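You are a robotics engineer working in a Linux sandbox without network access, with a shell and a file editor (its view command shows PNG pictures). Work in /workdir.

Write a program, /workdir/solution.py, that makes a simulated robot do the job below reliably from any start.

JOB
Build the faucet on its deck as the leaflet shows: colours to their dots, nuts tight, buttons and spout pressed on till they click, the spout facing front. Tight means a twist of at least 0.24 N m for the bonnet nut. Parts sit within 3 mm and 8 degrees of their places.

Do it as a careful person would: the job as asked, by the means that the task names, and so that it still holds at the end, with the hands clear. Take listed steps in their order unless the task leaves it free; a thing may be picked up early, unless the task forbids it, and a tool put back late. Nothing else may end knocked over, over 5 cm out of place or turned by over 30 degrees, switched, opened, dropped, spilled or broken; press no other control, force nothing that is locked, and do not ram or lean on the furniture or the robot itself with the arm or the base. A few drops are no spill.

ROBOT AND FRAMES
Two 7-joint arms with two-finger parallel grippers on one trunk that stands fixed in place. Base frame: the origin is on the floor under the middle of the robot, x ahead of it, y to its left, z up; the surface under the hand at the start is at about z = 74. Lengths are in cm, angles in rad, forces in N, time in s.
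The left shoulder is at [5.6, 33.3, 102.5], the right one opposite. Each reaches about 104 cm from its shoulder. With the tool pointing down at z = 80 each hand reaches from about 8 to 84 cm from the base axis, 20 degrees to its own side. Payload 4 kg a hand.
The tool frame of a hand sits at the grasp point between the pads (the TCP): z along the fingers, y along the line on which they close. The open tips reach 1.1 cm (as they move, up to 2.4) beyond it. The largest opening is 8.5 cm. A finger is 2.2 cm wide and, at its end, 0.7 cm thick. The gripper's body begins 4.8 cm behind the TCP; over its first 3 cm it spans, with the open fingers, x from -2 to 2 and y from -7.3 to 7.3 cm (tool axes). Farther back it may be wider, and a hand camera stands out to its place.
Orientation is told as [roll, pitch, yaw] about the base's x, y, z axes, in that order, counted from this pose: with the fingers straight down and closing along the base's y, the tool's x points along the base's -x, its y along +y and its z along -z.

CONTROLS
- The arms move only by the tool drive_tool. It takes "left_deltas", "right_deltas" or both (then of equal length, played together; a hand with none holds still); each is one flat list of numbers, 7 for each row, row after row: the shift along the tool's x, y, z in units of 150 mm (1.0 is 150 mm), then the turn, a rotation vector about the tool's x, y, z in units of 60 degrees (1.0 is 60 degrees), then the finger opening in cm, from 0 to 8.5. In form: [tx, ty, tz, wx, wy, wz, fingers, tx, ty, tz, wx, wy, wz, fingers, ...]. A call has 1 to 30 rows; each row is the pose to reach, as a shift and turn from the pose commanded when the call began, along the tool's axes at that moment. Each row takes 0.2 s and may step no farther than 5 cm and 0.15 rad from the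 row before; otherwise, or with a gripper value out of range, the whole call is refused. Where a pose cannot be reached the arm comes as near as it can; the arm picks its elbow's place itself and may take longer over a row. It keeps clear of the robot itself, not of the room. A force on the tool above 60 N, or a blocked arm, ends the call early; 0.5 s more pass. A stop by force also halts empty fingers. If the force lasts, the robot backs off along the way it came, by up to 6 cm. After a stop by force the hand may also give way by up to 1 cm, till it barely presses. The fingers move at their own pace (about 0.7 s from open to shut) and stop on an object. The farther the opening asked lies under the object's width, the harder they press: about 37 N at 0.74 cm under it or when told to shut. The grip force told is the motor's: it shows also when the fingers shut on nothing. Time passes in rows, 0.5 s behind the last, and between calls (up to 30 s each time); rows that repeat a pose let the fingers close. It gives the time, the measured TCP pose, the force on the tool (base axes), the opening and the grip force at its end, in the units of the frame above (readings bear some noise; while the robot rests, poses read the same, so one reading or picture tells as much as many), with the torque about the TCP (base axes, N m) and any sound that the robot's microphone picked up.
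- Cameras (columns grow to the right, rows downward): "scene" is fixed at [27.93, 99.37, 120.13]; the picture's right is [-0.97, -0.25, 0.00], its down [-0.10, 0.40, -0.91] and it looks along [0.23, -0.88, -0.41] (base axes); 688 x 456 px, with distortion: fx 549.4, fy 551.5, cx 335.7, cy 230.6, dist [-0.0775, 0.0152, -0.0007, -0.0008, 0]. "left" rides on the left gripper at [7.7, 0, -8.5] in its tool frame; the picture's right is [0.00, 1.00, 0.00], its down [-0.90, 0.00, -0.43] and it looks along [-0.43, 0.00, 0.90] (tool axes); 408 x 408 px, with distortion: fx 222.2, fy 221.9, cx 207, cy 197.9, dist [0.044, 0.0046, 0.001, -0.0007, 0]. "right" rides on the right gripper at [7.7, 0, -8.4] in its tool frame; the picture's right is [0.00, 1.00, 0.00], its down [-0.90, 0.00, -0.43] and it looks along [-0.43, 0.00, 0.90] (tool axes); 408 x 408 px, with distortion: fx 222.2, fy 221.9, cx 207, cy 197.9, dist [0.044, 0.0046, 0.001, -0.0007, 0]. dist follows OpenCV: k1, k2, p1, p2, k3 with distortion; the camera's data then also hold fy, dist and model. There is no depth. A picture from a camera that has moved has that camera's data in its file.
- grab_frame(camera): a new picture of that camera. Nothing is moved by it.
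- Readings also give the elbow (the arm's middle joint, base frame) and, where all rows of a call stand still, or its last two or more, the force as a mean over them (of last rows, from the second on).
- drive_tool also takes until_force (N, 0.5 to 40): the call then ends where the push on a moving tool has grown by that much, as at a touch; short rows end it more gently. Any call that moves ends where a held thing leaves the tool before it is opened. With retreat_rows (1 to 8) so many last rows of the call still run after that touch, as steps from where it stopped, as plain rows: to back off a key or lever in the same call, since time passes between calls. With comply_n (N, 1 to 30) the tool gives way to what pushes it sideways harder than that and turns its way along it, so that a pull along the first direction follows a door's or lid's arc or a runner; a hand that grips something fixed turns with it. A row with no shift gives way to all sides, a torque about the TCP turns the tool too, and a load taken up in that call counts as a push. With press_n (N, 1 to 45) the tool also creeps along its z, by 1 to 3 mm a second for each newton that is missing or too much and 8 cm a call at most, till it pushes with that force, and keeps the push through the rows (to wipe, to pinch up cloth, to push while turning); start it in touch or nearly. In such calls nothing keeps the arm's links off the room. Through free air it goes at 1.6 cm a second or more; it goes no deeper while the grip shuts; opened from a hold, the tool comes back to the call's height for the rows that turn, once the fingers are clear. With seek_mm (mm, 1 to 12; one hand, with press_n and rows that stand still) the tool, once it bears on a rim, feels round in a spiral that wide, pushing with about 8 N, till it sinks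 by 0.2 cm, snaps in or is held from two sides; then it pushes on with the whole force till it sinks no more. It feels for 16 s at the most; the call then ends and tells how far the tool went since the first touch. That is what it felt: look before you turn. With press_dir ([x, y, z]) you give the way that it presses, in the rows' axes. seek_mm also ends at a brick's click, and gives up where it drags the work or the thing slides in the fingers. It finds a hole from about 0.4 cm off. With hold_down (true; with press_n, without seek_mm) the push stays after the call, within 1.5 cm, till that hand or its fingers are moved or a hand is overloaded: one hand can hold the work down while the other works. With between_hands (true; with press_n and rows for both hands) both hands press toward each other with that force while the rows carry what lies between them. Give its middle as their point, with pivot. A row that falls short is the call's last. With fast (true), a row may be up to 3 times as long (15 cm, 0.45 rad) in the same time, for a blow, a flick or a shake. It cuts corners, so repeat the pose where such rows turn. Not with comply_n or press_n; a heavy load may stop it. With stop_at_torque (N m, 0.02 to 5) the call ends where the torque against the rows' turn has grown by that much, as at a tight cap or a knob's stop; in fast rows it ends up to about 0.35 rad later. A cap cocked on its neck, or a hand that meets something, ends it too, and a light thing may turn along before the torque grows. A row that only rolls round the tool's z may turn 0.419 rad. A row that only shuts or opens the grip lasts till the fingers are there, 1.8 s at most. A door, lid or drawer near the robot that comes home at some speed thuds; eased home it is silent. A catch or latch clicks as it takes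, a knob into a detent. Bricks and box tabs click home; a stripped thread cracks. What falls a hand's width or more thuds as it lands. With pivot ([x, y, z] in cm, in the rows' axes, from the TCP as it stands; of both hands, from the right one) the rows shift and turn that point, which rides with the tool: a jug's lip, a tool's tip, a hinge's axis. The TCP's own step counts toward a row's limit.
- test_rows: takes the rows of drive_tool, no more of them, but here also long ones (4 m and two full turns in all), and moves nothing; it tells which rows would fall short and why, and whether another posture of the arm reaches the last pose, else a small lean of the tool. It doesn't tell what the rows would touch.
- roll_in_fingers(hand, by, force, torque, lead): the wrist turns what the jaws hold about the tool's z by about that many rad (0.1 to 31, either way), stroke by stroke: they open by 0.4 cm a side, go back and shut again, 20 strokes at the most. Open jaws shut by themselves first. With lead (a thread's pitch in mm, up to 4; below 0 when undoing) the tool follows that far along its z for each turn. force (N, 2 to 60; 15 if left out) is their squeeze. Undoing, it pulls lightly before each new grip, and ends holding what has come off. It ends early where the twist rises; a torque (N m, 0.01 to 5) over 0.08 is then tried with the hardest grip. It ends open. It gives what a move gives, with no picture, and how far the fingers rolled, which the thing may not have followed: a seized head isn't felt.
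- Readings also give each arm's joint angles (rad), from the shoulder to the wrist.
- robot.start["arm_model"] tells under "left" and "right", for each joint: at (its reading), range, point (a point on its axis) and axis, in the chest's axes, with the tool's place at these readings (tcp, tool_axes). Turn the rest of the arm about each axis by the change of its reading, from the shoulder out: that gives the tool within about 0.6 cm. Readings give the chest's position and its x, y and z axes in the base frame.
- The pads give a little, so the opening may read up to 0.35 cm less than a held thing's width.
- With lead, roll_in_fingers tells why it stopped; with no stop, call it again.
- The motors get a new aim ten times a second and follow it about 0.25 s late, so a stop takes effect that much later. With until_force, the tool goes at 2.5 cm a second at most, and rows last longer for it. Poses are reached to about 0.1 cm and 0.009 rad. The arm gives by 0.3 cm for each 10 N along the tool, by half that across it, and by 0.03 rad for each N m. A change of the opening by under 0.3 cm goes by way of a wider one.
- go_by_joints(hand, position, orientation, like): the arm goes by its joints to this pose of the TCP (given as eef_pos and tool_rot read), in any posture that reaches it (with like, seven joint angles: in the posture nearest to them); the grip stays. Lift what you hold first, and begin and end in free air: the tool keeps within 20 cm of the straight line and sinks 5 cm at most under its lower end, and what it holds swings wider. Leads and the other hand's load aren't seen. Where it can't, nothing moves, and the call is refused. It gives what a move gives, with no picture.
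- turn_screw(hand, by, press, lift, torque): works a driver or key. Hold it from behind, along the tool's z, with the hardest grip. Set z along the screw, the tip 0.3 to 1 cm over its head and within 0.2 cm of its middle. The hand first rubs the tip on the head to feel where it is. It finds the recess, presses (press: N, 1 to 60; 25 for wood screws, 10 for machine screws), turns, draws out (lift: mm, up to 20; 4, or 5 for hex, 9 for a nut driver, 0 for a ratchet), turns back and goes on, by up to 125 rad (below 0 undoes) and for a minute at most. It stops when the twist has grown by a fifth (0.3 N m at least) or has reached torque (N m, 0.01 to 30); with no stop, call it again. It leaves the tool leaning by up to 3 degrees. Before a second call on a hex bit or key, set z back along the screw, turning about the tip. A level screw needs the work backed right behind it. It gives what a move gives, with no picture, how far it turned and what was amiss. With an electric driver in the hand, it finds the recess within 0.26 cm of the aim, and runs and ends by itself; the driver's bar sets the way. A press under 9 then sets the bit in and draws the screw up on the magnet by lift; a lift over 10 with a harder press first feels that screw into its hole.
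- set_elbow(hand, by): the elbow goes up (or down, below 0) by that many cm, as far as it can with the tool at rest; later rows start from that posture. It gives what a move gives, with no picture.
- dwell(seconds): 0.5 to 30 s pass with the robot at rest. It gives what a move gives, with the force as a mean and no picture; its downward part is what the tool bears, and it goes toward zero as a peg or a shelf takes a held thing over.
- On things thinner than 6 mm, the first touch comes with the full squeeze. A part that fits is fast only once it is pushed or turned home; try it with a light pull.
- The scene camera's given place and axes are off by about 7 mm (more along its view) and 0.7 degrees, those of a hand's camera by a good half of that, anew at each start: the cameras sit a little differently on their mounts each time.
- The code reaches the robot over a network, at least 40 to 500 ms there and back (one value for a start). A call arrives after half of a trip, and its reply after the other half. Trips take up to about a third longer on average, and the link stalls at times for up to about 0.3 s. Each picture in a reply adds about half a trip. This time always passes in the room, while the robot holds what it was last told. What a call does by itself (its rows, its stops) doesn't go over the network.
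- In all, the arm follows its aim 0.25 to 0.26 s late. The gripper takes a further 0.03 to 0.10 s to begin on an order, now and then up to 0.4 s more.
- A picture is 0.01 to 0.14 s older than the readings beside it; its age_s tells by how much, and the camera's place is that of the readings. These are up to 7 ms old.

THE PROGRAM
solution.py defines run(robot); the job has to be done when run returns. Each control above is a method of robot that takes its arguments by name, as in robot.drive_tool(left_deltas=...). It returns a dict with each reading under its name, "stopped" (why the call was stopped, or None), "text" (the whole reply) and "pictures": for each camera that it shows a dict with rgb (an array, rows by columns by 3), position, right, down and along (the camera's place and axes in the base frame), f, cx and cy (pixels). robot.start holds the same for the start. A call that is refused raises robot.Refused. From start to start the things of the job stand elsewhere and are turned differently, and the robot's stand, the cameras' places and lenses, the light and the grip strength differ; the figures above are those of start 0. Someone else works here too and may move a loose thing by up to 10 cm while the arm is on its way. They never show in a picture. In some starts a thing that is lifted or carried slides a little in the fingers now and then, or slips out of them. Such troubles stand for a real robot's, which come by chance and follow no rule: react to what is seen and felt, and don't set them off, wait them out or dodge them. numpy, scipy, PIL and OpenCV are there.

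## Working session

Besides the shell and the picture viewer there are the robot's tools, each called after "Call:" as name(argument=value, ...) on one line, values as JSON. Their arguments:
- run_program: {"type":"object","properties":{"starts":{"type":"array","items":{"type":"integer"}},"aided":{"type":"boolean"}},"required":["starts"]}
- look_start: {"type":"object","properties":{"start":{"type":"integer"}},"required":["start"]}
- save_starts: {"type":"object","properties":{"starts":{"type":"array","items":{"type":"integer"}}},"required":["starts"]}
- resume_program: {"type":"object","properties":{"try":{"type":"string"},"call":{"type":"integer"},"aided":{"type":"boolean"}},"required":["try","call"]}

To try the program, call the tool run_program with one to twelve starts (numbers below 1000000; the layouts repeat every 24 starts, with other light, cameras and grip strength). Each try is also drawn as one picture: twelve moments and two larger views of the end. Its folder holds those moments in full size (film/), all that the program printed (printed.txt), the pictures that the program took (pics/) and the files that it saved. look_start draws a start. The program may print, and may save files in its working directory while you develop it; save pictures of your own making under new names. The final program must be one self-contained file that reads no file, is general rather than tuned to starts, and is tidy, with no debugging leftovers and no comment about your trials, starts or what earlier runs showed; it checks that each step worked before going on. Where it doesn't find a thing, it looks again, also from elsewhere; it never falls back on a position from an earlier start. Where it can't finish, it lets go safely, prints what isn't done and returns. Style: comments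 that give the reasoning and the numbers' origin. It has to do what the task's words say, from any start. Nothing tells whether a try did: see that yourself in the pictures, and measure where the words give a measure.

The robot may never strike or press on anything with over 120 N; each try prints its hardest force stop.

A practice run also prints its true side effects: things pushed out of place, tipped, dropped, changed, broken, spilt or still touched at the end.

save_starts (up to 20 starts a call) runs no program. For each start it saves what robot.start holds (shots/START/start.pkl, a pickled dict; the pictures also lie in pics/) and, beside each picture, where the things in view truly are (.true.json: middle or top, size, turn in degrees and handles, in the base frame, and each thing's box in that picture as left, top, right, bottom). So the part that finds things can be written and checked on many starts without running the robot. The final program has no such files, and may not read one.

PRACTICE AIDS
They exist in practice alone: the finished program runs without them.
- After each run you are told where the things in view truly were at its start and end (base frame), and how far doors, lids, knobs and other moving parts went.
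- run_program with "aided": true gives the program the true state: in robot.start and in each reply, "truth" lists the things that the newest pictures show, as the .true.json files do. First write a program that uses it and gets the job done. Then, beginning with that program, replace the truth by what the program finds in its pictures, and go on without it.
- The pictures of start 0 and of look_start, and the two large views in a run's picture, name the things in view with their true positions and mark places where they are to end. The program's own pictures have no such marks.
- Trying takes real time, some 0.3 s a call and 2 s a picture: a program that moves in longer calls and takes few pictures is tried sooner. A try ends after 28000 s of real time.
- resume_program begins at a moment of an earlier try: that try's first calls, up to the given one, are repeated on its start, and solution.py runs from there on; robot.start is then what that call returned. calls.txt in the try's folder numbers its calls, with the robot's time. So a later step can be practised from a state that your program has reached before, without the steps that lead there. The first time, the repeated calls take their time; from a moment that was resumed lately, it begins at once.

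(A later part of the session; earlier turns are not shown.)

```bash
        """Its arch shows well only from the side, so each block gets two pictures, farthest from the deck first."""
        mat = outlines(plan, patches(plan, "mat", TABLE, 1.0))[0][1]
        middles = [(outline.min(0) + outline.max(0)) / 2 for outline in self.blocks(plan, mat)]
        for middle in sorted(middles, key=lambda pos: -apart(pos, self.deck.pos))[:4]:
            views = [self.picture(self.nearer_arm(middle), np.r_[middle[:2] + (-5, y), SURVEY_Z], 0.0, LOOKING_DOWN)
                     for y in (-9, 9)]
            score, spout = find_spout(views, middle, 5.4)
            note("spout", middle, score, spout and (spout.pos, spout.yaw, spout.axes[:, 2]))  # DEV
            if score > 0.12:
                self.loose.append(spout)
                return views
        return []

    def chart(self, views):
        plan = Plan(views, *BENCH)
        self.mat = outlines(plan, patches(plan, "mat", TABLE, 1.0))[0][1]
        self.leaflet = find_leaflet(views, self.deck)[:2]
        self.take_stock(plan, first=True)
        self.pedestals = [thing.pos for thing in self.loose if thing.kind is GASKET]
        self.fixtures = []
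        for outline in self.blocks(plan, self.mat):
            middle = outline.mean(0)
            if any(apart(middle, pos) < 7 for pos in self.pedestals):
                self.fixtures.append((outline, TABLE + 0.6))   # the board under the gaskets
            elif all(apart(middle, thing.pos) > 1.5 for thing in self.loose if thing.kind is not SPOUT):
                self.fixtures.append((outline, TABLE + 2.4))
        dev_chart(self, views)  # DEV

    # ---- parts

    def open_ground(self, plan):
        return (plan.covered(self.mat) & ~plan.covered(self.deck.outline())
                & ~plan.covered(rectangle(*self.leaflet, (0, 18), LEAFLET_HALF)))

    def take_stock(self, plan, first=False):
        """Find all parts that are not on the deck yet; the best matches claim their places first."""
        ground, wanted, offers = self.open_ground(plan), {}, []
        for kind, colour, count in KIT:
            wanted[kind, colour] = count - sum(t.kind is kind and t.colour == colour for t in self.mounted)
            if wanted[kind, colour]:
                floor = RACK_TOP if kind is GASKET else TABLE
                offers += candidates(plan, kind, colour, floor, ground, wanted[kind, colour] + 2)
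        self.loose = [thing for thing in self.loose if thing.kind is SPOUT]
        for score, thing in sorted(offers, key=lambda offer: -offer[0]):
            clash = any(apart(thing.pos, other.pos) < 0.8 * (thing.kind.radius + other.kind.radius)
                        for other in self.loose if other.kind is not SPOUT)
            if score > LEAST_SCORE and wanted[thing.kind, thing.colour] and not clash:
                wanted[thing.kind, thing.colour] -= 1
                self.loose.append(thing)
                note("stock", thing.name, round(score, 2), thing.pos, round(thing.yaw, 2))  # DEV
            elif score > 0.15:  # DEV
                note("  rejected", thing.name, round(score, 2), thing.pos)  # DEV
        note("missing", [(k.name, c, n) for (k, c), n in wanted.items() if n])  # DEV

    def sight(self, views, thing, span):
        """Look for one part within span of its known place; if it is there, it gets its new place."""
        if thing.kind is SPOUT:
            found, quality = measure(views, thing, 0.4)
            offers = [(quality, found)]
        else:
            plan = Plan(views, thing.pos - span - 4, thing.pos + span + 4)
            ground = self.open_ground(plan) & (np.hypot(plan.x - thing.pos[0], plan.y - thing.pos[1]) < span)
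            offers = [(score, found) for score, found in candidates(plan, thing.kind, thing.colour, thing.pos[2], ground, 3)
                      if all(apart(found.pos, other.pos) > 2 for other in self.loose if other is not thing)]
        score, found = max(offers, key=lambda offer: offer[0], default=(0, None))
        note("sight", thing.name, span, round(score, 2), found and found.pos - thing.pos, found and round(found.yaw - thing.yaw, 2))  # DEV
        if score > LEAST_SCORE:
            thing.pos, thing.axes = found.pos, found.axes
        return score > LEAST_SCORE

    def restock(self):
        self.take_stock(Plan(self.survey(), *BENCH))
E
cat > src/h_job.py <<'E'


# --------------------------------------------------------------------------------- the job

NUT_TORQUE = 0.36   # 0.24 is asked; the wrist's reading scatters by some 0.04
NUT_PITCH = 2.0     # mm
NUT_TIGHT = 2.2     # height of the tight nut over the deck


@dataclass(eq=False)
class Step:
    """One picture of the leaflet: which part, on which site along the deck, and its foot's height over the deck."""
    kind: Kind
    colour: str
    site: float
    seat: float

    def __str__(self):
        place = {0: "middle post", HOLE_Y: "sprayer hole"}.get(self.site, "left valve" if self.site > 0 else "right valve")
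        return f"{self.colour + ' ' if self.colour else ''}{self.kind.name} at the {place}"


def leaflet_steps(sides):
    steps = [Step(GASKET, None, site, 0.0) for site in (VALVE_Y, 0, -VALVE_Y)]
    for colour in ("red", "blue"):
        site = sides[colour] * VALVE_Y
        steps += [Step(CARTRIDGE, colour, site, 0.85), Step(NUT, None, site, 2.75), Step(COVER, None, site, 0.4),
                  Step(HANDLE, None, site, 5.1), Step(BUTTON, colour, site, 7.1)]
    return steps + [Step(BUSH, None, 0, 0.8), Step(FLANGE, None, 0, 0.4), Step(SPOUT, None, 0, 2.8),
                    Step(COLLAR, None, HOLE_Y, -1.8), Step(SPRAYER, None, HOLE_Y, -1.2)]


class Job(Bench):

    def goal(self, step):
        """The part of a step as it is to stand: handles square to the deck, the spout's outlet to the front."""
        return Thing(step.kind, step.colour, self.deck.at(0, step.site, DECK_TOP + step.seat), turn((self.deck.yaw + PI) * UP))

    def rim(self, step):
        """The highest point of what already stands on a step's site."""
        return float(self.room().tops(np.array([self.goal(step).pos]), 0.5)[0])

    def plan_step(self, thing, step):
        # The fingers may end below a gasket, so on the deck it is let go a little above its seat.
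        goal = self.goal(step)
        goal.pos[2] += max(0.05 - step.kind.tip, 0)
        return plan_carry(self.arms, thing, self.room(without=thing), goal, self.room(without=thing, site=step.site), step.kind.lean)

    # ---- taking and leaving

    def approach(self, thing, planner):
        """Hover over a part and measure it, till it stays where it is.  Returns the plan for it."""
        for _ in range(4):
            carry, was = planner(thing), thing.pos
            if carry is None:
                raise Trouble(f"no way to grip the {thing.name}")
            arm, take = carry.arm, carry.take
            self.engage(arm)
            arm.travel(take.shifted(-8 * take.axes[:, 2]), self.room(), opening=min(thing.kind.width + 4, 8.5))
            view = arm.look()
            if not self.sight([view], thing, 2.5) and not self.sight([view], thing, 12):
                raise Missing(thing)
            if apart(was, thing.pos) < 1.5:
                bearing = min(grip_bearings(thing, take.bearing), key=lambda b: abs(b - take.bearing))
                return replace(carry, take=grip_pose(thing, bearing, take.tilt))
        raise Trouble(f"the {thing.name} does not stay in its place")

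    def pick(self, thing, carry):
        arm, take, kind = carry.arm, carry.take, thing.kind
        arm.opening = kind.width + ROOM_TO_GRIP
        body = gripper_points(arm.opening)
        over = max(self.room().lowest(take, body, 1.25) + 0.8, take.pos[2] + 1.5)
        arm.move(take.at_height(max(over, arm.aim.pos[2])), take.at_height(over))
        if arm.lower(take.pos[2], 4, 0.5) and arm.pose().pos[2] > take.pos[2] + 0.4:
            raise Trouble(f"the fingers met something on their way to the {thing.name}")
        arm.settle(take)
        arm.set_jaws(kind.width - 1.5)
        note("grip", thing.name, arm.read("width"), arm.read("gripper_force"), arm.pose().pos - take.pos, round(take.bearing, 2), take.tilt)  # DEV
        if abs(arm.read("width") - kind.width) > 0.3 or arm.read("gripper_force") < 5:
            arm.set_jaws(kind.width + ROOM_TO_GRIP)
            raise Trouble(f"the jaws did not close on the {thing.name}")
        if kind is HANDLE:
            thing.axes = turn((arm.pose().bearing + PI / 4) * UP)   # the jaws square it to themselves
        arm.held = thing.within(*arm.frame())
        arm.held.pos[1] = 0                                         # and they draw any part to their middle
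        self.loose.remove(thing)
        dev_held(arm, "gripped")  # DEV
        if thing.pos[2] > TABLE + 1:
            arm.move(arm.aim.shifted((4 if kind is SPOUT else 1.5) * UP), step=0.7)   # gently off its peg

    def holding_pose(self, arm, pos, bearing):
        """The pose in which the held part stands upright with its foot at pos."""
        axis = arm.held.axes[:, 2]
        pose = Pose(np.zeros(3), bearing, np.arctan2(axis[0], -axis[2]))
        return pose.shifted(pos - pose.axes @ arm.held.pos)

    def let_go(self, arm):
        """Open without pushing, and rise clear of the part.  Returns the part."""
        thing = arm.load()
        arm.drive(2 * [replace(arm.aim, pos=arm.pose().pos)])
        arm.held = None
        arm.set_jaws(thing.kind.width + ROOM_TO_LET_GO)
        clear = thing.surface()[:, 2].max() + 1.0 + tip_reach(arm.opening)
        arm.move(arm.aim.at_height(max(clear, arm.aim.pos[2] + 6)), step=2.0)
        return thing

    def set_down(self, arm, spot, bearing):
        pose = self.holding_pose(arm, spot, bearing)
        arm.travel(pose, self.room())
        arm.lower(pose.pos[2] - 1.0, 3, 0.25)
        thing = self.let_go(arm)
        thing.pos[2], thing.axes = TABLE, turn(thing.yaw * UP)
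        self.loose.append(thing)
        return thing

    def free_spots(self, thing, toward):
        """Bare places on the mat for a part, the least out of its way first."""
        spots = np.array([(x, y, TABLE) for x in np.arange(36, 76, 3.0) for y in np.arange(-54, 55, 3.0)])
        spots = spots[self.room(without=thing).tops(spots, 5.0) < TABLE + 0.1]
        spots = [spot for spot in spots if depth_inside(self.mat, spot) > 7]
        return sorted(spots, key=lambda spot: apart(spot, thing.pos) + apart(spot, toward))

    def bring_nearer(self, thing, step):
        """Set a part down where an arm can take it on to its place."""
        room = self.room(without=thing)
        for spot in self.free_spots(thing, self.goal(step).pos):
            there = replace(thing, pos=spot)

            def planner(part):
                return plan_carry(self.arms, part, room, there, room, TILTS[-1])

            if planner(thing) and self.plan_step(there, step):
                carry = self.approach(thing, planner)
                self.pick(thing, carry)
                return self.set_down(carry.arm, spot, carry.put.bearing)
        raise Trouble(f"the {thing.name} cannot be reached")

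    # ---- setting in

    def insert(self, arm, step, bearing):
        """Lower the held part to its seat; wherever it bears too early, feel round for the way on."""
        goal, rim = self.goal(step), self.rim(step)
        if step.kind is SPOUT:
            bearing = arm.aim.bearing + wrap(goal.yaw - arm.held.carried(arm.aim.pos, arm.aim.axes).yaw)
        seated = self.holding_pose(arm, goal.pos, bearing)
        above = seated.shifted((rim + 0.7 - goal.pos[2]) * UP)
        arm.travel(above, self.room())
        arm.move(above)
        arm.settle(above)
        dev_held(arm, "above")  # DEV
        for _ in range(4):
            touched = arm.lower(seated.pos[2] - 0.6, 4, 0.3)
            high = arm.load().pos[2] - goal.pos[2]
            note("insert", step, touched, round(high, 2), arm.load().pos[:2] - goal.pos[:2], arm.heard)  # DEV
            if high < 0.45:
                return
            arm.drive([arm.aim], press_n=8, seek_mm=4, press_dir=(-UP @ arm.aim.axes).tolist())
            arm.aim = arm.pose()
        raise Trouble(f"the {step.kind.name} did not go on")

    def press_home(self, arm):
        """Press the held part down, harder each time, till it clicks."""
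        for force in (10, 20, 30):
            if "snap" in arm.heard or "click" in arm.heard:
                return
            arm.lower(arm.aim.pos[2] - 0.03 * force - 0.6, force, 0.15)
            arm.drive(2 * [replace(arm.aim, pos=arm.pose().pos)])
            note("press", force, arm.load().pos, arm.heard)  # DEV
        if "snap" not in arm.heard and "click" not in arm.heard:
            raise Trouble("no click was heard")

    def tighten(self, nut, step):
        room = self.room(site=step.site)
        cost, pose, arm = min(((*best_grip(arm, nut, 0.0, room, ROOM_TO_GRIP), arm) for arm in self.arms), key=lambda o: o[0])
        self.engage(arm)
        arm.travel(pose, self.room(), opening=NUT.width + ROOM_TO_GRIP)
        arm.lower(pose.pos[2], 4, 0.5)
        arm.settle(pose)
        rolled = 0.0
        for _ in range(3):
            stop = arm.call("roll_in_fingers", hand=arm.hand, by=25, lead=NUT_PITCH, torque=NUT_TORQUE)
            arm.aim, arm.opening = arm.pose(), arm.read("width")
            rolled += arm.reply["fingers rolled"]
            note("roll", rolled, stop, arm.aim.pos - pose.pos, arm.heard)  # DEV
            if stop:
                break
        arm.move(arm.aim.shifted(8 * UP), step=2.0)
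        if "torque asked" not in stop:
            raise GiveUp("the nut did not come tight")
        nut.pos[2] = DECK_TOP + NUT_TIGHT

    def mount(self, step):
        parts = [thing for thing in self.loose if (thing.kind, thing.colour) == (step.kind, step.colour)]
        if not parts:
            raise Missing(None)
        plans = [(self.plan_step(thing, step), thing) for thing in parts]
        plan, thing = min(plans, key=lambda p: p[0].cost + 0.01 * apart(p[1].pos, self.goal(step).pos) if p[0] else np.inf)
        note("plan", step, thing.pos, plan and (plan.arm.hand, round(plan.cost, 2), plan.take, round(plan.put.bearing, 2)))  # DEV
        if plan is None:
            thing = self.bring_nearer(thing, step)
        carry = self.approach(thing, lambda part: self.plan_step(part, step))
        self.pick(thing, carry)
        arm = carry.arm
        arm.heard = ""
        self.insert(arm, step, carry.put.bearing)
        if step.kind in (BUTTON, SPOUT):
            self.press_home(arm)
        self.let_go(arm)
        part = self.goal(step)
        self.mounted.append(part)
        dev_after(arm, part)  # DEV
        if step.kind is NUT:
            self.tighten(part, step)

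    def recover(self, trouble):
        for arm in self.arms:
            if arm.held:
                arm.move(arm.aim.shifted(3 * UP), step=1.0)
                spot = self.free_spots(arm.load(), arm.load().pos)[0]
                self.set_down(arm, spot, arm.aim.bearing)
        if isinstance(trouble, (Dropped, Missing)):
            self.restock()

    def build(self):
        self.explore()
        for step in leaflet_steps(self.deck.sides):
            for _ in range(3):
                try:
                    self.mount(step)
                    break
                except Trouble as trouble:
                    print(f"{step}: {trouble}")
                    self.recover(trouble)
            else:
                print(f"NOT DONE {step}")
        for arm in self.arms:
            arm.park(self.room())
        print("done")


def run(robot):
    Job(robot).build()
E
python3 - <<'E'
p='/workdir/src/a_head.py'; s=open(p).read()
s=s.replace('''class GiveUp''','''class Missing(Trouble):
    def __init__(self, thing):
        super().__init__("the part is not in sight")
        self.thing = thing   # where it was last seen


class GiveUp''')
open(p,'w').write(s)
E
cat > dev.py <<'E'
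"""development wrapper: logs every call and keeps pictures"""
import sys,os,pickle,builtins,time,traceback,re
import numpy as np
np.set_printoptions(suppress=True,precision=2,linewidth=250)
class State: t=0; n=0; truth=None; pics=0; robot=None
def log(*a):
    with open('log.txt','a') as f: builtins.print('%6.1f #%d'%(State.t,State.n),*a,file=f)
class Wrap:
    def __init__(s,r): s.r=r; s.start=r.start; s.Refused=r.Refused
    def __getattr__(s,name):
        def f(**kw):
            r=getattr(s.r,name)(**kw); State.n+=1; State.t=r.get('time_s',State.t)
            if r.get('truth'): State.truth=r['truth']
            h=kw.get('hand') or ('left' if 'left_deltas' in kw else 'right')
            if name!='grab_frame' and h+'_eef_pos' in r:
                o={k:v for k,v in kw.items() if 'deltas' not in k and k not in('hand','position','orientation','like','press_dir')}
                ex={k:v for k,v in r.items() if not re.match('(left|right)(_| joints)|chest|text|truth|pictures|time_s|stopped',k)}
                log('  .',name[:5],h[0],len(kw.get(h+'_deltas',[]))//7,o or '',r[h+'_eef_pos'],r[h+'_tool_rot'],'F',r[h+'_force'],'w',r[h+'_width'],r[h+'_gripper_force'],'j',np.round(r[h+'_joint angles'],1),(r['stopped'] or '').split(';')[0],ex or '')
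            elif r.get('heard'): log('  . heard',r['heard'])
            return r
        return f
def install(F):
    def dev_look(arm,reply):
        pickle.dump(dict(pic=reply['pictures'][arm.hand],hand=arm.hand,width=arm.read('width'),truth=reply.get('truth'),error=arm.camera.error,mat=arm.camera.mat,mount=(arm.camera.mount_pos,arm.camera.mount_axes),held=arm.held and (arm.held.kind.name,arm.held.colour,arm.held.pos,arm.held.axes)),open('p%04d.pkl'%State.n,'wb'))
    def tr(th):
        if not State.truth: return None
        c=th.pos+th.axes[:,2]*th.kind.height/2
        T=[t for t in State.truth if th.kind.name in t['name'] and np.linalg.norm(np.array(t['centre'])-c)<4]
        return [(np.array(t['centre'])-c,t['tilt'],t['yaw']) for t in T]
    def dev_held(arm,tag):
        v=arm.look(); th=arm.load(); x,y,z=v.tool_axes.T
        d=F.unit(np.cross(y,th.pos-v.eye))
        p,a,q=F.fit([v],th.kind.shape,th.pos,th.axes,[F.slide(d,1.0)])
        log('held',tag,th.name,'across %.2f q %.2f'%((p-th.pos)@d,q),'true',[(e@v.tool_axes,t,yw) for e,t,yw in tr(th) or []])
    def dev_after(arm,th):
        v=arm.look()
        p,a,q=F.fit([v],th.kind.shape,th.pos,th.axes,[F.slide(F.UP,1.5)])
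        p2,a2,q2=F.fit([v],th.kind.shape,th.pos,th.axes,F.on_table(0.4))
        log('after',th.name,'dz %.2f q %.2f'%(p[2]-th.pos[2],q),(p2-th.pos)[:2],'q %.2f'%q2,'true',tr(th))
    def dev_chart(b,views):
        log('leaflet',b.leaflet,'fixtures',[(o.min(0)[:2],o.max(0)[:2],z) for o,z in b.fixtures])
        import cv2
        r=b.room(); im=cv2.applyColorMap(np.clip((r.widened[0]-74)*16,0,255).astype(np.uint8),cv2.COLORMAP_TURBO)
        cv2.polylines(im,[np.round((b.mat[:,1::-1]-r.LOW[::-1])/r.CELL).astype(np.int32)],True,(255,255,255))
        cv2.imwrite('room.png',im[-100:100:-1,-100:100:-1])
    F.note=log; F.print=lambda *a:log('PRINT',*a); F.dev_look=dev_look; F.dev_held=dev_held; F.dev_after=dev_after; F.dev_chart=dev_chart
def run(robot,fn=None):
    import faucet as F
    install(F); t=time.process_time()
    try: (fn or F.run)(Wrap(robot))
    except Exception: log('CRASH',traceback.format_exc()); print('CRASH')
    log('END cpu',time.process_time()-t)
E
cat > wrapper.py <<'E'
import sys
sys.path.insert(0,'/workdir')
import dev
def run(robot): dev.run(robot)
E
cp wrapper.py solution.py; sh build.sh; python3 -c "import faucet"; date
```

```text
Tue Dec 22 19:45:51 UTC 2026
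```

Call:
run_program(starts=[0,19], aided=true)

```text
start 0: the program ran to its end; ended at 1184 s after 422 calls; force stops 0; side effects: none; picture: runs/012_start0/film.png
truly, at the start (base frame, cm): faucet display deck middle [54.9, -1.8, 78.7], turned -90.0 degrees; base gasket middle [65.1, 13.9, 75.6], turned -88.0 degrees; base gasket middle [65.4, 5.1, 75.6], turned -88.0 degrees; base gasket middle [65.7, -3.7, 75.6], turned -88.0 degrees; red cartridge middle [38.5, 15.4, 77.6], turned 116.0 degrees; valve cover middle [53.8, 53.8, 76.3], turned -70.0 degrees; cross handle middle [70.5, -25.0, 75.0], turned -90.0 degrees; blue cartridge middle [68.1, 24.3, 77.6], turned -55.0 degrees; valve cover middle [81.7, 30.5, 76.3], turned -52.0 degrees; cross handle middle [76.1, -37.2, 75.0], turned -16.0 degrees; spout flange middle [61.9, -25.5, 74.7], turned -95.0 degrees; swivel bush middle [68.9, -15.9, 75.0], turned 102.0 degrees; sprayer collar middle [42.1, -24.9, 75.5], turned -77.0 degrees; side sprayer middle [37.4, -10.2, 79.4], turned -65.0 degrees; bonnet nut middle [66.5, 35.6, 74.8], turned 73.0 degrees; red index button middle [56.9, 41.8, 74.7], turned 90.0 degrees
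truly, at the end (base frame, cm): faucet display deck middle [54.9, -1.8, 78.7], turned -90.0 degrees; base gasket middle [54.9, 12.4, 77.6], turned -109.0 degrees; base gasket middle [55.0, 2.2, 77.6], turned -95.0 degrees; base gasket middle [54.9, -8.0, 77.6], turned -56.0 degrees; valve cover middle [54.9, 12.5, 80.1], turned -104.0 degrees; cross handle middle [54.9, 12.5, 83.5], turned -90.0 degrees; valve cover middle [54.9, -7.9, 80.1], turned -58.0 degrees; cross handle middle [54.9, -8.0, 83.5], turned 0.0 degrees; spout flange middle [54.9, 2.3, 78.5], turned -24.0 degrees; swivel bush middle [54.9, 2.3, 79.2], turned 130.0 degrees; sprayer collar middle [54.8, -16.6, 77.1], turned -23.0 degrees; side sprayer middle [54.8, -16.5, 81.6], turned -82.0 degrees; red index button middle [54.9, 12.4, 85.2], turned 13.0 degrees; blue index button middle [54.9, -8.0, 85.2], turned 42.0 degrees; gooseneck spout middle [50.6, 2.5, 87.3], turned -94.0 degrees; spout holder middle [57.5, -46.3, 76.3], turned -85.0 degrees

start 19: the program ran to its end; ended at 1036 s after 375 calls; force stops 0; side effects: none; picture: runs/012_start19/film.png
truly, at the start (base frame, cm): faucet display deck middle [59.0, 4.0, 78.7], turned -93.0 degrees; base gasket middle [73.3, 18.1, 75.6], turned -97.0 degrees; base gasket middle [72.2, 9.4, 75.6], turned -97.0 degrees; base gasket middle [71.1, 0.6, 75.6], turned -97.0 degrees; red cartridge middle [69.5, 60.5, 77.6], turned 148.0 degrees; valve cover middle [88.7, 37.7, 76.3], turned 71.0 degrees; cross handle middle [68.1, -22.0, 75.0], turned -153.0 degrees; blue cartridge middle [75.1, 39.3, 77.6], turned -26.0 degrees; valve cover middle [67.6, 52.7, 76.3], turned 88.0 degrees; cross handle middle [42.3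, -13.2, 75.0], turned 152.0 degrees; spout flange middle [73.8, -13.1, 74.7], turned 9.0 degrees; swivel bush middle [78.6, -26.7, 75.0], turned 28.0 degrees; sprayer collar middle [88.2, -22.2, 75.5], turned -180.0 degrees; side sprayer middle [82.3, -32.3, 79.4], turned -174.0 degrees; bonnet nut middle [75.7, 31.1, 74.8], turned 135.0 degrees; red index button middle [67.2, 37.0, 74.7], turned 80.0 degrees
truly, at the end (base frame, cm): faucet display deck middle [59.0, 4.0, 78.7], turned -93.0 degrees; base gasket middle [59.8, 18.1, 77.6], turned -102.0 degrees; base gasket middle [59.2, 8.0, 77.6], turned -103.0 degrees; base gasket middle [58.7, -2.2, 77.6], turned -92.0 degrees; valve cover middle [58.7, -2.1, 80.1], turned 37.0 degrees; cross handle middle [58.7, -2.3, 83.5], turned -93.0 degrees; valve cover middle [59.9, 18.1, 80.1], turned 56.0 degrees; cross handle middle [59.8, 18.1, 83.5], turned 177.0 degrees; spout flange middle [59.3, 7.9, 78.5], turned 44.0 degrees; swivel bush middle [59.3, 7.9, 79.2], turned 105.0 degrees; sprayer collar middle [58.3, -10.9, 77.1], turned -148.0 degrees; side sprayer middle [58.3, -10.9, 81.6], turned -152.0 degrees; red index button middle [59.8, 18.1, 85.2], turned 60.0 degrees; blue index button middle [58.7, -2.2, 85.2], turned -102.0 degrees; gooseneck spout middle [54.9, 8.2, 87.3], turned -93.0 degrees; number four tile middle [53.0, -68.4, 78.2], turned -90.0 degrees
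```

```bash
cd /workdir; grep -v '^ *[0-9.]* #[0-9]*   \.' runs/012_start0/log.txt | grep -v -E "stock|rejected" | sed -e 's/array//g' | cut -c1-200
```

```text
  65.2 #27 spout [ 57.8 -46.7  74. ] 0.2754265953915674 (([ 59.86, -46.56,  75.1 ]), np.float64(-3.0500187597826915), ([-0.01,  0.  ,  1.  ]))
  65.2 #27 missing []
  65.2 #27 leaflet (([76.12,  2.44, 74.  ]), np.float64(-0.016250000000000007)) fixtures [(([62.6, -8. ]), ([68.8, 11.6]), 74.6), (([ 52.4, -50.2]), ([ 63.2, -43.2]), 76.4), (([ 52.8, -36. ]), ([ 57.8
 117.7 #45 calibration 0.07947272035165298 Deck(pos=([54.94,  2.24, 77.4 ]), yaw=np.float64(-0.0011254095042154894), sides={'red': 1, 'blue': -1}) [([ 0.15, -0.09,  0.84, -0.  , -0.01,  0.  ]), ([-0.1
 117.7 #45 missing []
 117.7 #45 leaflet (([75.95,  3.98, 74.  ]), np.float64(-0.023750000000000007)) fixtures [(([ 52.2, -49.8]), ([ 63. , -42.8]), 76.4), (([ 52.6, -35.6]), ([ 57.6, -21.6]), 76.4), (([52.8, 25.4]), ([57.
 117.7 #45 plan gasket at the left valve [65.2  13.96 75.4 ] ('left', np.float64(0.84), Pose(pos=([65.2 , 13.96, 77.2 ]), bearing=np.float64(-0.31401944031238216), tilt=0.0), np.float64(-0.66))
 135.9 #49 sight gasket 2.5 0.56 [ 0.07 -0.07  0.  ] 0.0
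 142.3 #52 grip gasket 5.08 36.8 [-0.03 -0.01  0.08] -0.31 0.0
 142.3 #53 held gripped gasket across -0.03 q 0.41 true [(([-0.17,  0.02,  0.  ]), 0, -88.0)]
 151.3 #59 held above gasket across -0.07 q 0.49 true [(([-0.11, -0.04,  0.06]), 0, -108.0)]
 153.8 #60 insert gasket at the left valve True 2.45 [-0.02 -0.08] 
 174.9 #62 insert gasket at the left valve True 0.22 [ 0.01 -0.03] 
 179.7 #66 after gasket dz -0.08 q 0.60 [0.04 0.03] q 0.62 true [(([-0.05,  0.06, -0.  ]), 0, -109.0)]
 179.7 #66 plan gasket at the middle post [65.48  5.18 75.4 ] ('left', np.float64(0.84), Pose(pos=([65.48,  5.18, 77.2 ]), bearing=np.float64(-0.43915269479077684), tilt=0.0), np.float64(-0.56))
 183.3 #68 sight gasket 2.5 0.55 [ 0.   -0.03  0.  ] 0.0
 189.8 #71 grip gasket 5.17 37.0 [ 0.03  0.06 -0.01] -0.44 0.0
 189.8 #72 held gripped gasket across -0.12 q 0.41 true [(([-0.  ,  0.03, -0.1 ]), 3, -88.0)]
 199.0 #78 held above gasket across -0.09 q 0.50 true [(([-0.03, -0.07, -0.14]), 3, -96.0)]
 205.0 #79 insert gasket at the middle post True 0.32 [ 0.07 -0.  ] 
 209.8 #83 after gasket dz -0.21 q 0.64 [ 0.06 -0.05] q 0.64 true [(([ 0.06, -0.04, -0.  ]), 0, -95.0)]
 209.8 #83 plan gasket at the right valve [65.69 -3.66 75.4 ] ('right', np.float64(0.75), Pose(pos=([65.69, -3.66, 77.2 ]), bearing=np.float64(0.19636653590801062), tilt=0.0), np.float64(0.74))
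 223.6 #86 sight gasket 2.5 0.58 [ 0.04 -0.    0.  ] 0.0
 231.4 #90 grip gasket 5.14 36.2 [ 0.08  0.01 -0.02] 0.2 0.0
 231.4 #91 held gripped gasket across -0.01 q 0.40 true [(([-0.04,  0.02,  0.  ]), 1, -88.0)]
 240.6 #97 held above gasket across 0.02 q 0.53 true [(([-0.06, -0.04,  0.02]), 1, -58.0)]
 243.8 #98 insert gasket at the right valve True 1.55 [-0.02 -0.11] 
 255.1 #100 insert gasket at the right valve True 0.32 [0.03 0.08] 
 259.8 #104 after gasket dz -0.21 q 0.61 [0.04 0.08] q 0.61 true [(([-0.03,  0.06, -0.  ]), 0, -58.0)]
 259.8 #104 plan red cartridge at the left valve [38.51 15.46 74.  ] ('left', np.float64(0.5), Pose(pos=([38.51, 15.46, 81.03]), bearing=np.float64(-0.49701769715362026), tilt=0.0), np.float64(-0.4))
 271.3 #107 sight red cartridge 2.5 0.56 [0.01 0.01 0.  ] 0.0
 279.5 #111 grip red cartridge 0.81 36.8 [ 0.01 -0.02  0.05] -0.5 0.0
 279.5 #112 held gripped red cartridge across -0.02 q 0.50 true [(([-0.02,  0.  , -0.05]), 0, 116.0)]
 285.9 #116 held above red cartridge across -0.05 q 0.47 true [(([-0.01,  0.01,  0.04]), 0, 121.0)]
 289.5 #117 insert red cartridge at the left valve True 0.06 [0.   0.04] 
 294.3 #121 after red cartridge dz 0.09 q 0.47 [-0.01  0.05] q 0.48 true [(([ 0.05, -0.04,  0.  ]), 0, 121.0)]
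 294.3 #121 plan bonnet nut at the left valve [66.49 35.61 74.  ] ('left', np.float64(0.6), Pose(pos=([66.49, 35.61, 76.6 ]), bearing=np.float64(0.03767974746328038), tilt=0.0), np.float64(-0.4))
 299.5 #123 sight bonnet nut 2.5 0.73 [-0.03  0.02  0.  ] 0.0
 307.4 #127 grip bonnet nut 3.51 36.9 [-0.    0.04 -0.01] 0.04 0.0
 307.4 #128 held gripped bonnet nut across -0.01 q 0.57 true [(([-0.05, -0.03,  0.  ]), 0, 73.0)]
 313.2 #131 held above bonnet nut across -0.06 q 0.51 true [(([-0.07,  0.03, -0.01]), 0, 48.0)]
 318.8 #132 insert bonnet nut at the left valve True -0.11 [-0.04 -0.02] 
 323.6 #136 after bonnet nut dz -0.02 q 0.56 [ 0.   -0.01] q 0.56 true [(([-0.05, -0.04, -0.15]), 0, 49.0)]
 396.1 #140 roll 16.057  [-0.03  0.02 -0.41] 
 423.4 #141 roll 18.552999999999997 the twist at the wrist rose to the torque asked for [-0.07 -0.03 -0.44] 
 425.4 #142 plan valve cover at the left valve [53.81 53.72 74.  ] ('left', np.float64(0.56), Pose(pos=([53.81, 53.72, 78.17]), bearing=np.float64(0.40056531970494835), tilt=0.0), np.float64(-0.4))
 432.6 #144 sight valve cover 2.5 0.35 [0.05 0.05 0.  ] 0.0
 439.3 #147 grip valve cover 4.6 36.3 [ 0.01 -0.06 -0.08] 0.4 0.0
 439.3 #148 held gripped valve cover across -0.07 q 0.29 true [(([-0.08, -0.05, -0.05]), 0, -70.0)]
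 446.4 #151 held above valve cover across 0.62 q 0.20 true [(([-0.03, -0.05,  1.8 ]), 0, -114.0)]
 452.5 #152 insert valve cover at the left valve True 1.84 [ 0.07 -0.05] 
 460.8 #154 insert valve cover at the left valve True 1.83 [-0.15  0.01] 
 479.5 #156 insert valve cover at the left valve True 1.83 [-0.02  0.09] 
 498.2 #158 insert valve cover at the left valve True 1.8 [0.07 0.07] 
 505.7 #159 PRINT valve cover at the left valve: the valve cover did not go on
 518.0 #165 plan valve cover at the left valve [41.81 11.87 74.  ] ('left', np.float64(0.51), Pose(pos=([41.81, 11.87, 78.17]), bearing=np.float64(-0.5344982291284325), tilt=0.0), np.float64(-0.4))
 520.1 #167 sight valve cover 2.5 0.39 [0.14 0.03 0.  ] 0.81
 528.3 #171 grip valve cover 4.58 36.7 [-0.01 -0.05  0.04] -0.53 0.0
 528.3 #172 held gripped valve cover across -0.10 q 0.29 true [(([-0.05, -0.05, -0.05]), 0, -116.0)]
 533.4 #175 held above valve cover across -0.11 q 0.34 true [(([-0.15,  0.03,  0.  ]), 0, -104.0)]
 540.6 #176 insert valve cover at the left valve True 0.02 [ 0.04 -0.01] 
 545.6 #180 after valve cover dz -0.11 q 0.38 [0.07 0.06] q 0.40 true [(([-0.05,  0.06, -0.05]), 0, -104.0)]
 545.6 #180 plan cross handle at the left valve [ 70.63 -24.92  74.  ] ('right', np.float64(1.06), Pose(pos=([ 70.63, -24.92,  76.63]), bearing=np.float64(0.7734192464939594), tilt=0.0), np.float64(0.
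 556.9 #183 sight cross handle 2.5 0.46 [-0.08 -0.08  0.  ] -0.0
 565.1 #187 grip cross handle 3.26 36.8 [-0.01  0.01 -0.06] 0.77 0.0
 565.1 #188 held gripped cross handle across 0.03 q 0.39 true [(([-0.05, -0.02,  0.  ]), 0, -90.0)]
 573.5 #192 held above cross handle across 0.13 q 0.38 true [(([0.02, 0.01, 0.01]), 0, -90.0)]
 577.6 #193 insert cross handle at the left valve True -0.01 [-0.03 -0.  ] 
 582.4 #197 after cross handle dz -0.22 q 0.37 [0.02 0.05] q 0.37 true [(([-0.05,  0.06,  0.  ]), 0, -90.0)]
 582.4 #197 plan red index button at the left valve [56.9 41.9 74. ] ('left', np.float64(0.68), Pose(pos=([56.9 , 41.9 , 76.67]), bearing=np.float64(0.9512282518170534), tilt=0.0), np.float64(-0.4))
 596.1 #201 sight red index button 2.5 0.61 [ 1.13 -0.87  0.  ] 0.0
 605.3 #206 grip red index button 1.87 37.0 [0.01 0.02 0.1 ] 0.95 0.0
 605.3 #207 held gripped red index button across -0.02 q 0.45 true [(([-0.04, -0.  , -0.03]), 0, 90.0)]
 612.9 #211 held above red index button across -0.11 q 0.44 true [(([-0.05,  0.08, -0.03]), 0, 13.0)]
 615.5 #212 insert red index button at the left valve True 0.0 [-0.01 -0.02] snap
 620.3 #216 after red index button dz 0.00 q 0.53 [ 0.04 -0.04] q 0.55 true [(([-0.05, -0.04,  0.03]), 0, 13.0)]
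 620.3 #216 plan blue cartridge at the right valve [68.15 24.35 74.  ] ('left', np.float64(0.67), Pose(pos=([68.15, 24.35, 81.03]), bearing=np.float64(-0.14235039987603304), tilt=0.0), np.float64(-0.7
 624.2 #218 sight blue cartridge 2.5 0.47 [0.01 0.04 0.  ] 0.0
 631.1 #221 grip blue cartridge 0.84 36.7 [ 0.07 -0.02  0.04] -0.14 0.0
 631.1 #222 held gripped blue cartridge across -0.02 q 0.46 true [(([-0.06, -0.05, -0.05]), 0, -55.0)]
 638.9 #226 held above blue cartridge across -0.07 q 0.45 true [(([-0.09, -0.03, -0.05]), 0, -87.0)]
 642.6 #227 insert blue cartridge at the right valve True 0.04 [ 0.   -0.12] 
 647.4 #231 after blue cartridge dz 0.06 q 0.54 [0.02 0.03] q 0.55 true [(([-0.03, -0.04,  0.  ]), 0, -88.0)]
 647.4 #231 plan bonnet nut at the right valve [55.7  21.34 74.  ] ('left', np.float64(0.84), Pose(pos=([55.7 , 21.34, 76.6 ]), bearing=np.float64(1.3362277277648693), tilt=0.0), np.float64(-0.7))
 653.2 #233 sight bonnet nut 2.5 0.76 [ 0.   -0.03  0.  ] 0.0
 661.0 #237 grip bonnet nut 3.47 36.4 [-0.04 -0.04  0.03] 1.34 0.0
 661.0 #238 held gripped bonnet nut across 0.00 q 0.59 true []
 668.0 #241 held above bonnet nut across -0.02 q 0.49 true []
 673.6 #242 insert bonnet nut at the right valve True -0.14 [-0.05 -0.06] 
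 678.8 #246 after bonnet nut dz -0.05 q 0.58 [-0.02 -0.02] q 0.58 true []
 763.0 #252 roll 15.882  [-0.08 -0.05 -0.35] 
 790.0 #253 roll 19.198 the twist at the wrist rose to the torque asked for [-0.02  0.02 -0.36] 
 792.0 #254 plan valve cover at the right valve [81.7  30.48 74.  ] ('left', np.float64(2.36), Pose(pos=([81.2 , 30.8 , 78.43]), bearing=np.float64(-0.5607216119062075), tilt=0.5), np.float64(-0.7))
 803.3 #257 sight valve cover 2.5 0.5 [-0.17  0.03  0.  ] 0.0
 810.1 #260 grip valve cover 4.52 37.0 [ 0.06  0.02 -0.08] -0.56 0.5
 810.1 #261 held gripped valve cover across 0.18 q 0.46 true [(([ 0.08,  0.01, -0.01]), 0, -52.0)]
 819.5 #265 held above valve cover across 0.19 q 0.39 true [(([ 0.12, -0.03,  0.02]), 0, -60.0)]
 824.8 #266 insert valve cover at the right valve True 2.81 [-0.01  0.02] 
 835.3 #268 insert valve cover at the right valve True 0.0 [-0.12  0.13] 
 840.0 #272 after valve cover dz -0.44 q 0.44 [ 0.16 -0.14] q 0.43 true [(([-0.03,  0.06, -0.05]), 0, -58.0)]
 840.0 #272 plan cross handle at the right valve [ 76.19 -37.19  74.  ] ('right', np.float64(1.18), Pose(pos=([ 76.19, -37.19,  76.63]), bearing=np.float64(0.5206832771365325), tilt=0.0), np.float64(0
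 852.7 #275 sight cross handle 2.5 0.48 [-0.02  0.02  0.  ] -0.02
 860.6 #279 grip cross handle 3.26 36.4 [-0.04  0.   -0.09] 0.5 0.0
 860.6 #280 held gripped cross handle across 0.01 q 0.40 true [(([-0.07,  0.03,  0.  ]), 0, -16.0)]
 864.1 #281 PRINT cross handle at the right valve: the part left the fingers
 912.5 #303 missing []
 912.5 #303 plan cross handle at the right valve [ 71.47 -30.48  74.  ] ('right', np.float64(0.76), Pose(pos=([ 71.47, -30.48,  76.63]), bearing=np.float64(0.5444213651933087), tilt=0.0), np.float64(0
 919.1 #305 sight cross handle 2.5 0.47 [0. 0. 0.] 0.01
 925.8 #308 grip cross handle 3.25 37.0 [ 0.05 -0.    0.03] 0.56 0.0
 925.8 #309 held gripped cross handle across 0.07 q 0.43 true [(([ 0.01, -0.01,  0.  ]), 0, -13.0)]
 933.2 #313 held above cross handle across 0.15 q 0.38 true [(([ 0.03, -0.  , -0.03]), 0, 0.0)]
 935.6 #314 insert cross handle at the right valve True 2.77 [ 0. -0.] 
 941.3 #316 insert cross handle at the right valve True 0.01 [-0.03 -0.05] 
 946.1 #320 after cross handle dz -0.07 q 0.36 [0.08 0.01] q 0.39 true [(([-0.03, -0.04,  0.  ]), 0, 0.0)]
 946.1 #320 plan blue index button at the right valve [74.59 32.92 74.  ] ('left', np.float64(0.97), Pose(pos=([74.59, 32.92, 76.67]), bearing=np.float64(-0.005628393881393843), tilt=0.0), np.float64(
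 958.2 #323 sight blue index button 2.5 0.55 [-0.1   0.04  0.  ] 0.0
 966.0 #327 grip blue index button 1.87 36.3 [-0.08 -0.01  0.09] -0.01 0.0
 966.0 #328 held gripped blue index button across -0.04 q 0.36 true []
 974.9 #332 held above blue index button across -0.04 q 0.40 true []
 977.4 #333 insert blue index button at the right valve True 0.05 [-0.02 -0.07] snap
 982.1 #337 after blue index button dz 0.12 q 0.54 [-0.05  0.02] q 0.55 true []
 982.1 #337 plan swivel bush at the middle post [ 68.91 -15.84  74.  ] ('right', np.float64(0.69), Pose(pos=([ 68.91, -15.84,  76.78]), bearing=np.float64(0.2689143326679064), tilt=0.0), np.float64(0.
 995.4 #340 sight swivel bush 2.5 0.75 [ 0.04 -0.04  0.  ] 0.0
1003.4 #344 grip swivel bush 2.8 36.2 [0.   0.03 0.03] 0.27 0.0
1003.4 #345 held gripped swivel bush across -0.05 q 0.49 true [(([-0.06,  0.01,  0.  ]), 0, 101.0)]
1010.5 #349 held above swivel bush across 0.04 q 0.41 true [(([-0.1 , -0.03,  0.04]), 0, 137.0)]
1013.1 #350 insert swivel bush at the middle post True 4.3 [-0.02 -0.  ] 
1036.1 #352 insert swivel bush at the middle post True -0.04 [-0.05  0.04] 
1040.8 #356 after swivel bush dz -0.21 q 0.62 [0.01 0.08] q 0.63 true [(([-0.04,  0.06,  0.  ]), 0, 135.0)]
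1040.8 #356 plan spout flange at the middle post [ 61.98 -25.37  74.  ] ('right', np.float64(0.92), Pose(pos=([ 61.98, -25.37,  76.23]), bearing=np.float64(-0.38396903186702747), tilt=0.0), np.float64
1045.4 #358 sight spout flange 2.5 0.6 [-0.11 -0.07  0.  ] 0.0
1053.0 #362 grip spout flange 5.06 36.7 [-0.01 -0.03 -0.01] -0.38 0.0
1053.0 #363 held gripped spout flange across 0.02 q 0.63 true [(([0.05, 0.01, 0.  ]), 0, -95.0)]
1059.3 #366 held above spout flange across 0.09 q 0.46 true [(([ 0.07, -0.06,  0.  ]), 0, -23.0)]
1065.3 #367 insert spout flange at the middle post True 0.19 [-0.   -0.02] 
1070.1 #371 after spout flange dz -0.12 q 0.48 [0.06 0.01] q 0.49 true [(([-0.04,  0.06, -0.  ]), 0, -24.0)]
1070.1 #371 plan spout at the middle post [ 59.62 -46.22  75.1 ] ('right', np.float64(0.77), Pose(pos=([ 59.62, -46.22,  85.42]), bearing=np.float64(0.0824840888512901), tilt=0.0), np.float64(-0.0))
1076.4 #373 sight spout 2.5 0.38 [0.36 0.07 0.  ] 0.06
1085.5 #377 grip spout 1.81 36.9 [ 0.06 -0.03  0.08] 0.15 0.0
1085.5 #378 held gripped spout across -0.10 q 0.36 true []
1097.0 #383 held above spout across -0.06 q 0.41 true []
1101.5 #384 insert spout at the middle post True -0.31 [-0.27 -0.06] snap
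1106.5 #388 after spout dz -1.12 q 0.29 [ 0.36 -0.2 ] q 0.30 true []
1106.5 #388 plan sprayer collar at the sprayer hole [ 42.16 -24.83  74.  ] ('right', np.float64(0.59), Pose(pos=([ 42.16, -24.83,  78.18]), bearing=np.float64(0.22750492682265372), tilt=0.0), np.float
1111.5 #390 sight sprayer collar 2.5 0.53 [-0.01 -0.03  0.  ] 0.0
1119.1 #394 grip sprayer collar 4.21 36.9 [-0.04  0.04  0.  ] 0.23 0.0
1119.1 #395 held gripped sprayer collar across -0.02 q 0.42 true [(([-0.04, -0.02, -0.  ]), 0, -77.0)]
1125.4 #399 held above sprayer collar across 0.10 q 0.38 true [(([0.01, 0.05, 0.05]), 0, -26.0)]
1127.6 #400 insert sprayer collar at the sprayer hole True 1.75 [ 0.02 -0.02] 
1147.2 #402 insert sprayer collar at the sprayer hole True -0.03 [0.02 0.08] 
1152.0 #406 after sprayer collar dz -0.23 q 0.59 [0.1  0.08] q 0.65 true [(([-0.02,  0.06, -0.  ]), 0, -22.0)]
1152.0 #406 plan side sprayer at the sprayer hole [ 37.44 -10.14  74.  ] ('right', np.float64(0.51), Pose(pos=([ 37.44, -10.14,  84.51]), bearing=np.float64(0.6285602710605369), tilt=0.0), np.float64(
1156.1 #408 sight side sprayer 2.5 0.49 [ 0.07 -0.01  0.  ] 0.0
1164.4 #412 grip side sprayer 3.38 37.1 [ 0.03 -0.06 -0.01] 0.63 0.0
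1164.4 #413 held gripped side sprayer across -0.10 q 0.42 true [(([-0.18,  0.01, -0.  ]), 0, -65.0)]
1169.7 #416 held above side sprayer across -0.10 q 0.46 true [(([-0.16,  0.01,  0.02]), 0, -82.0)]
1173.6 #417 insert side sprayer at the sprayer hole True 0.0 [0.01 0.14] 
1178.5 #421 after side sprayer dz 0.08 q 0.48 [-0.04  0.05] q 0.53 true [(([-0.12,  0.06, -0.  ]), 0, -82.0)]
1184.0 #422 PRINT done
1184.0 #422 END cpu 17.916317256
```

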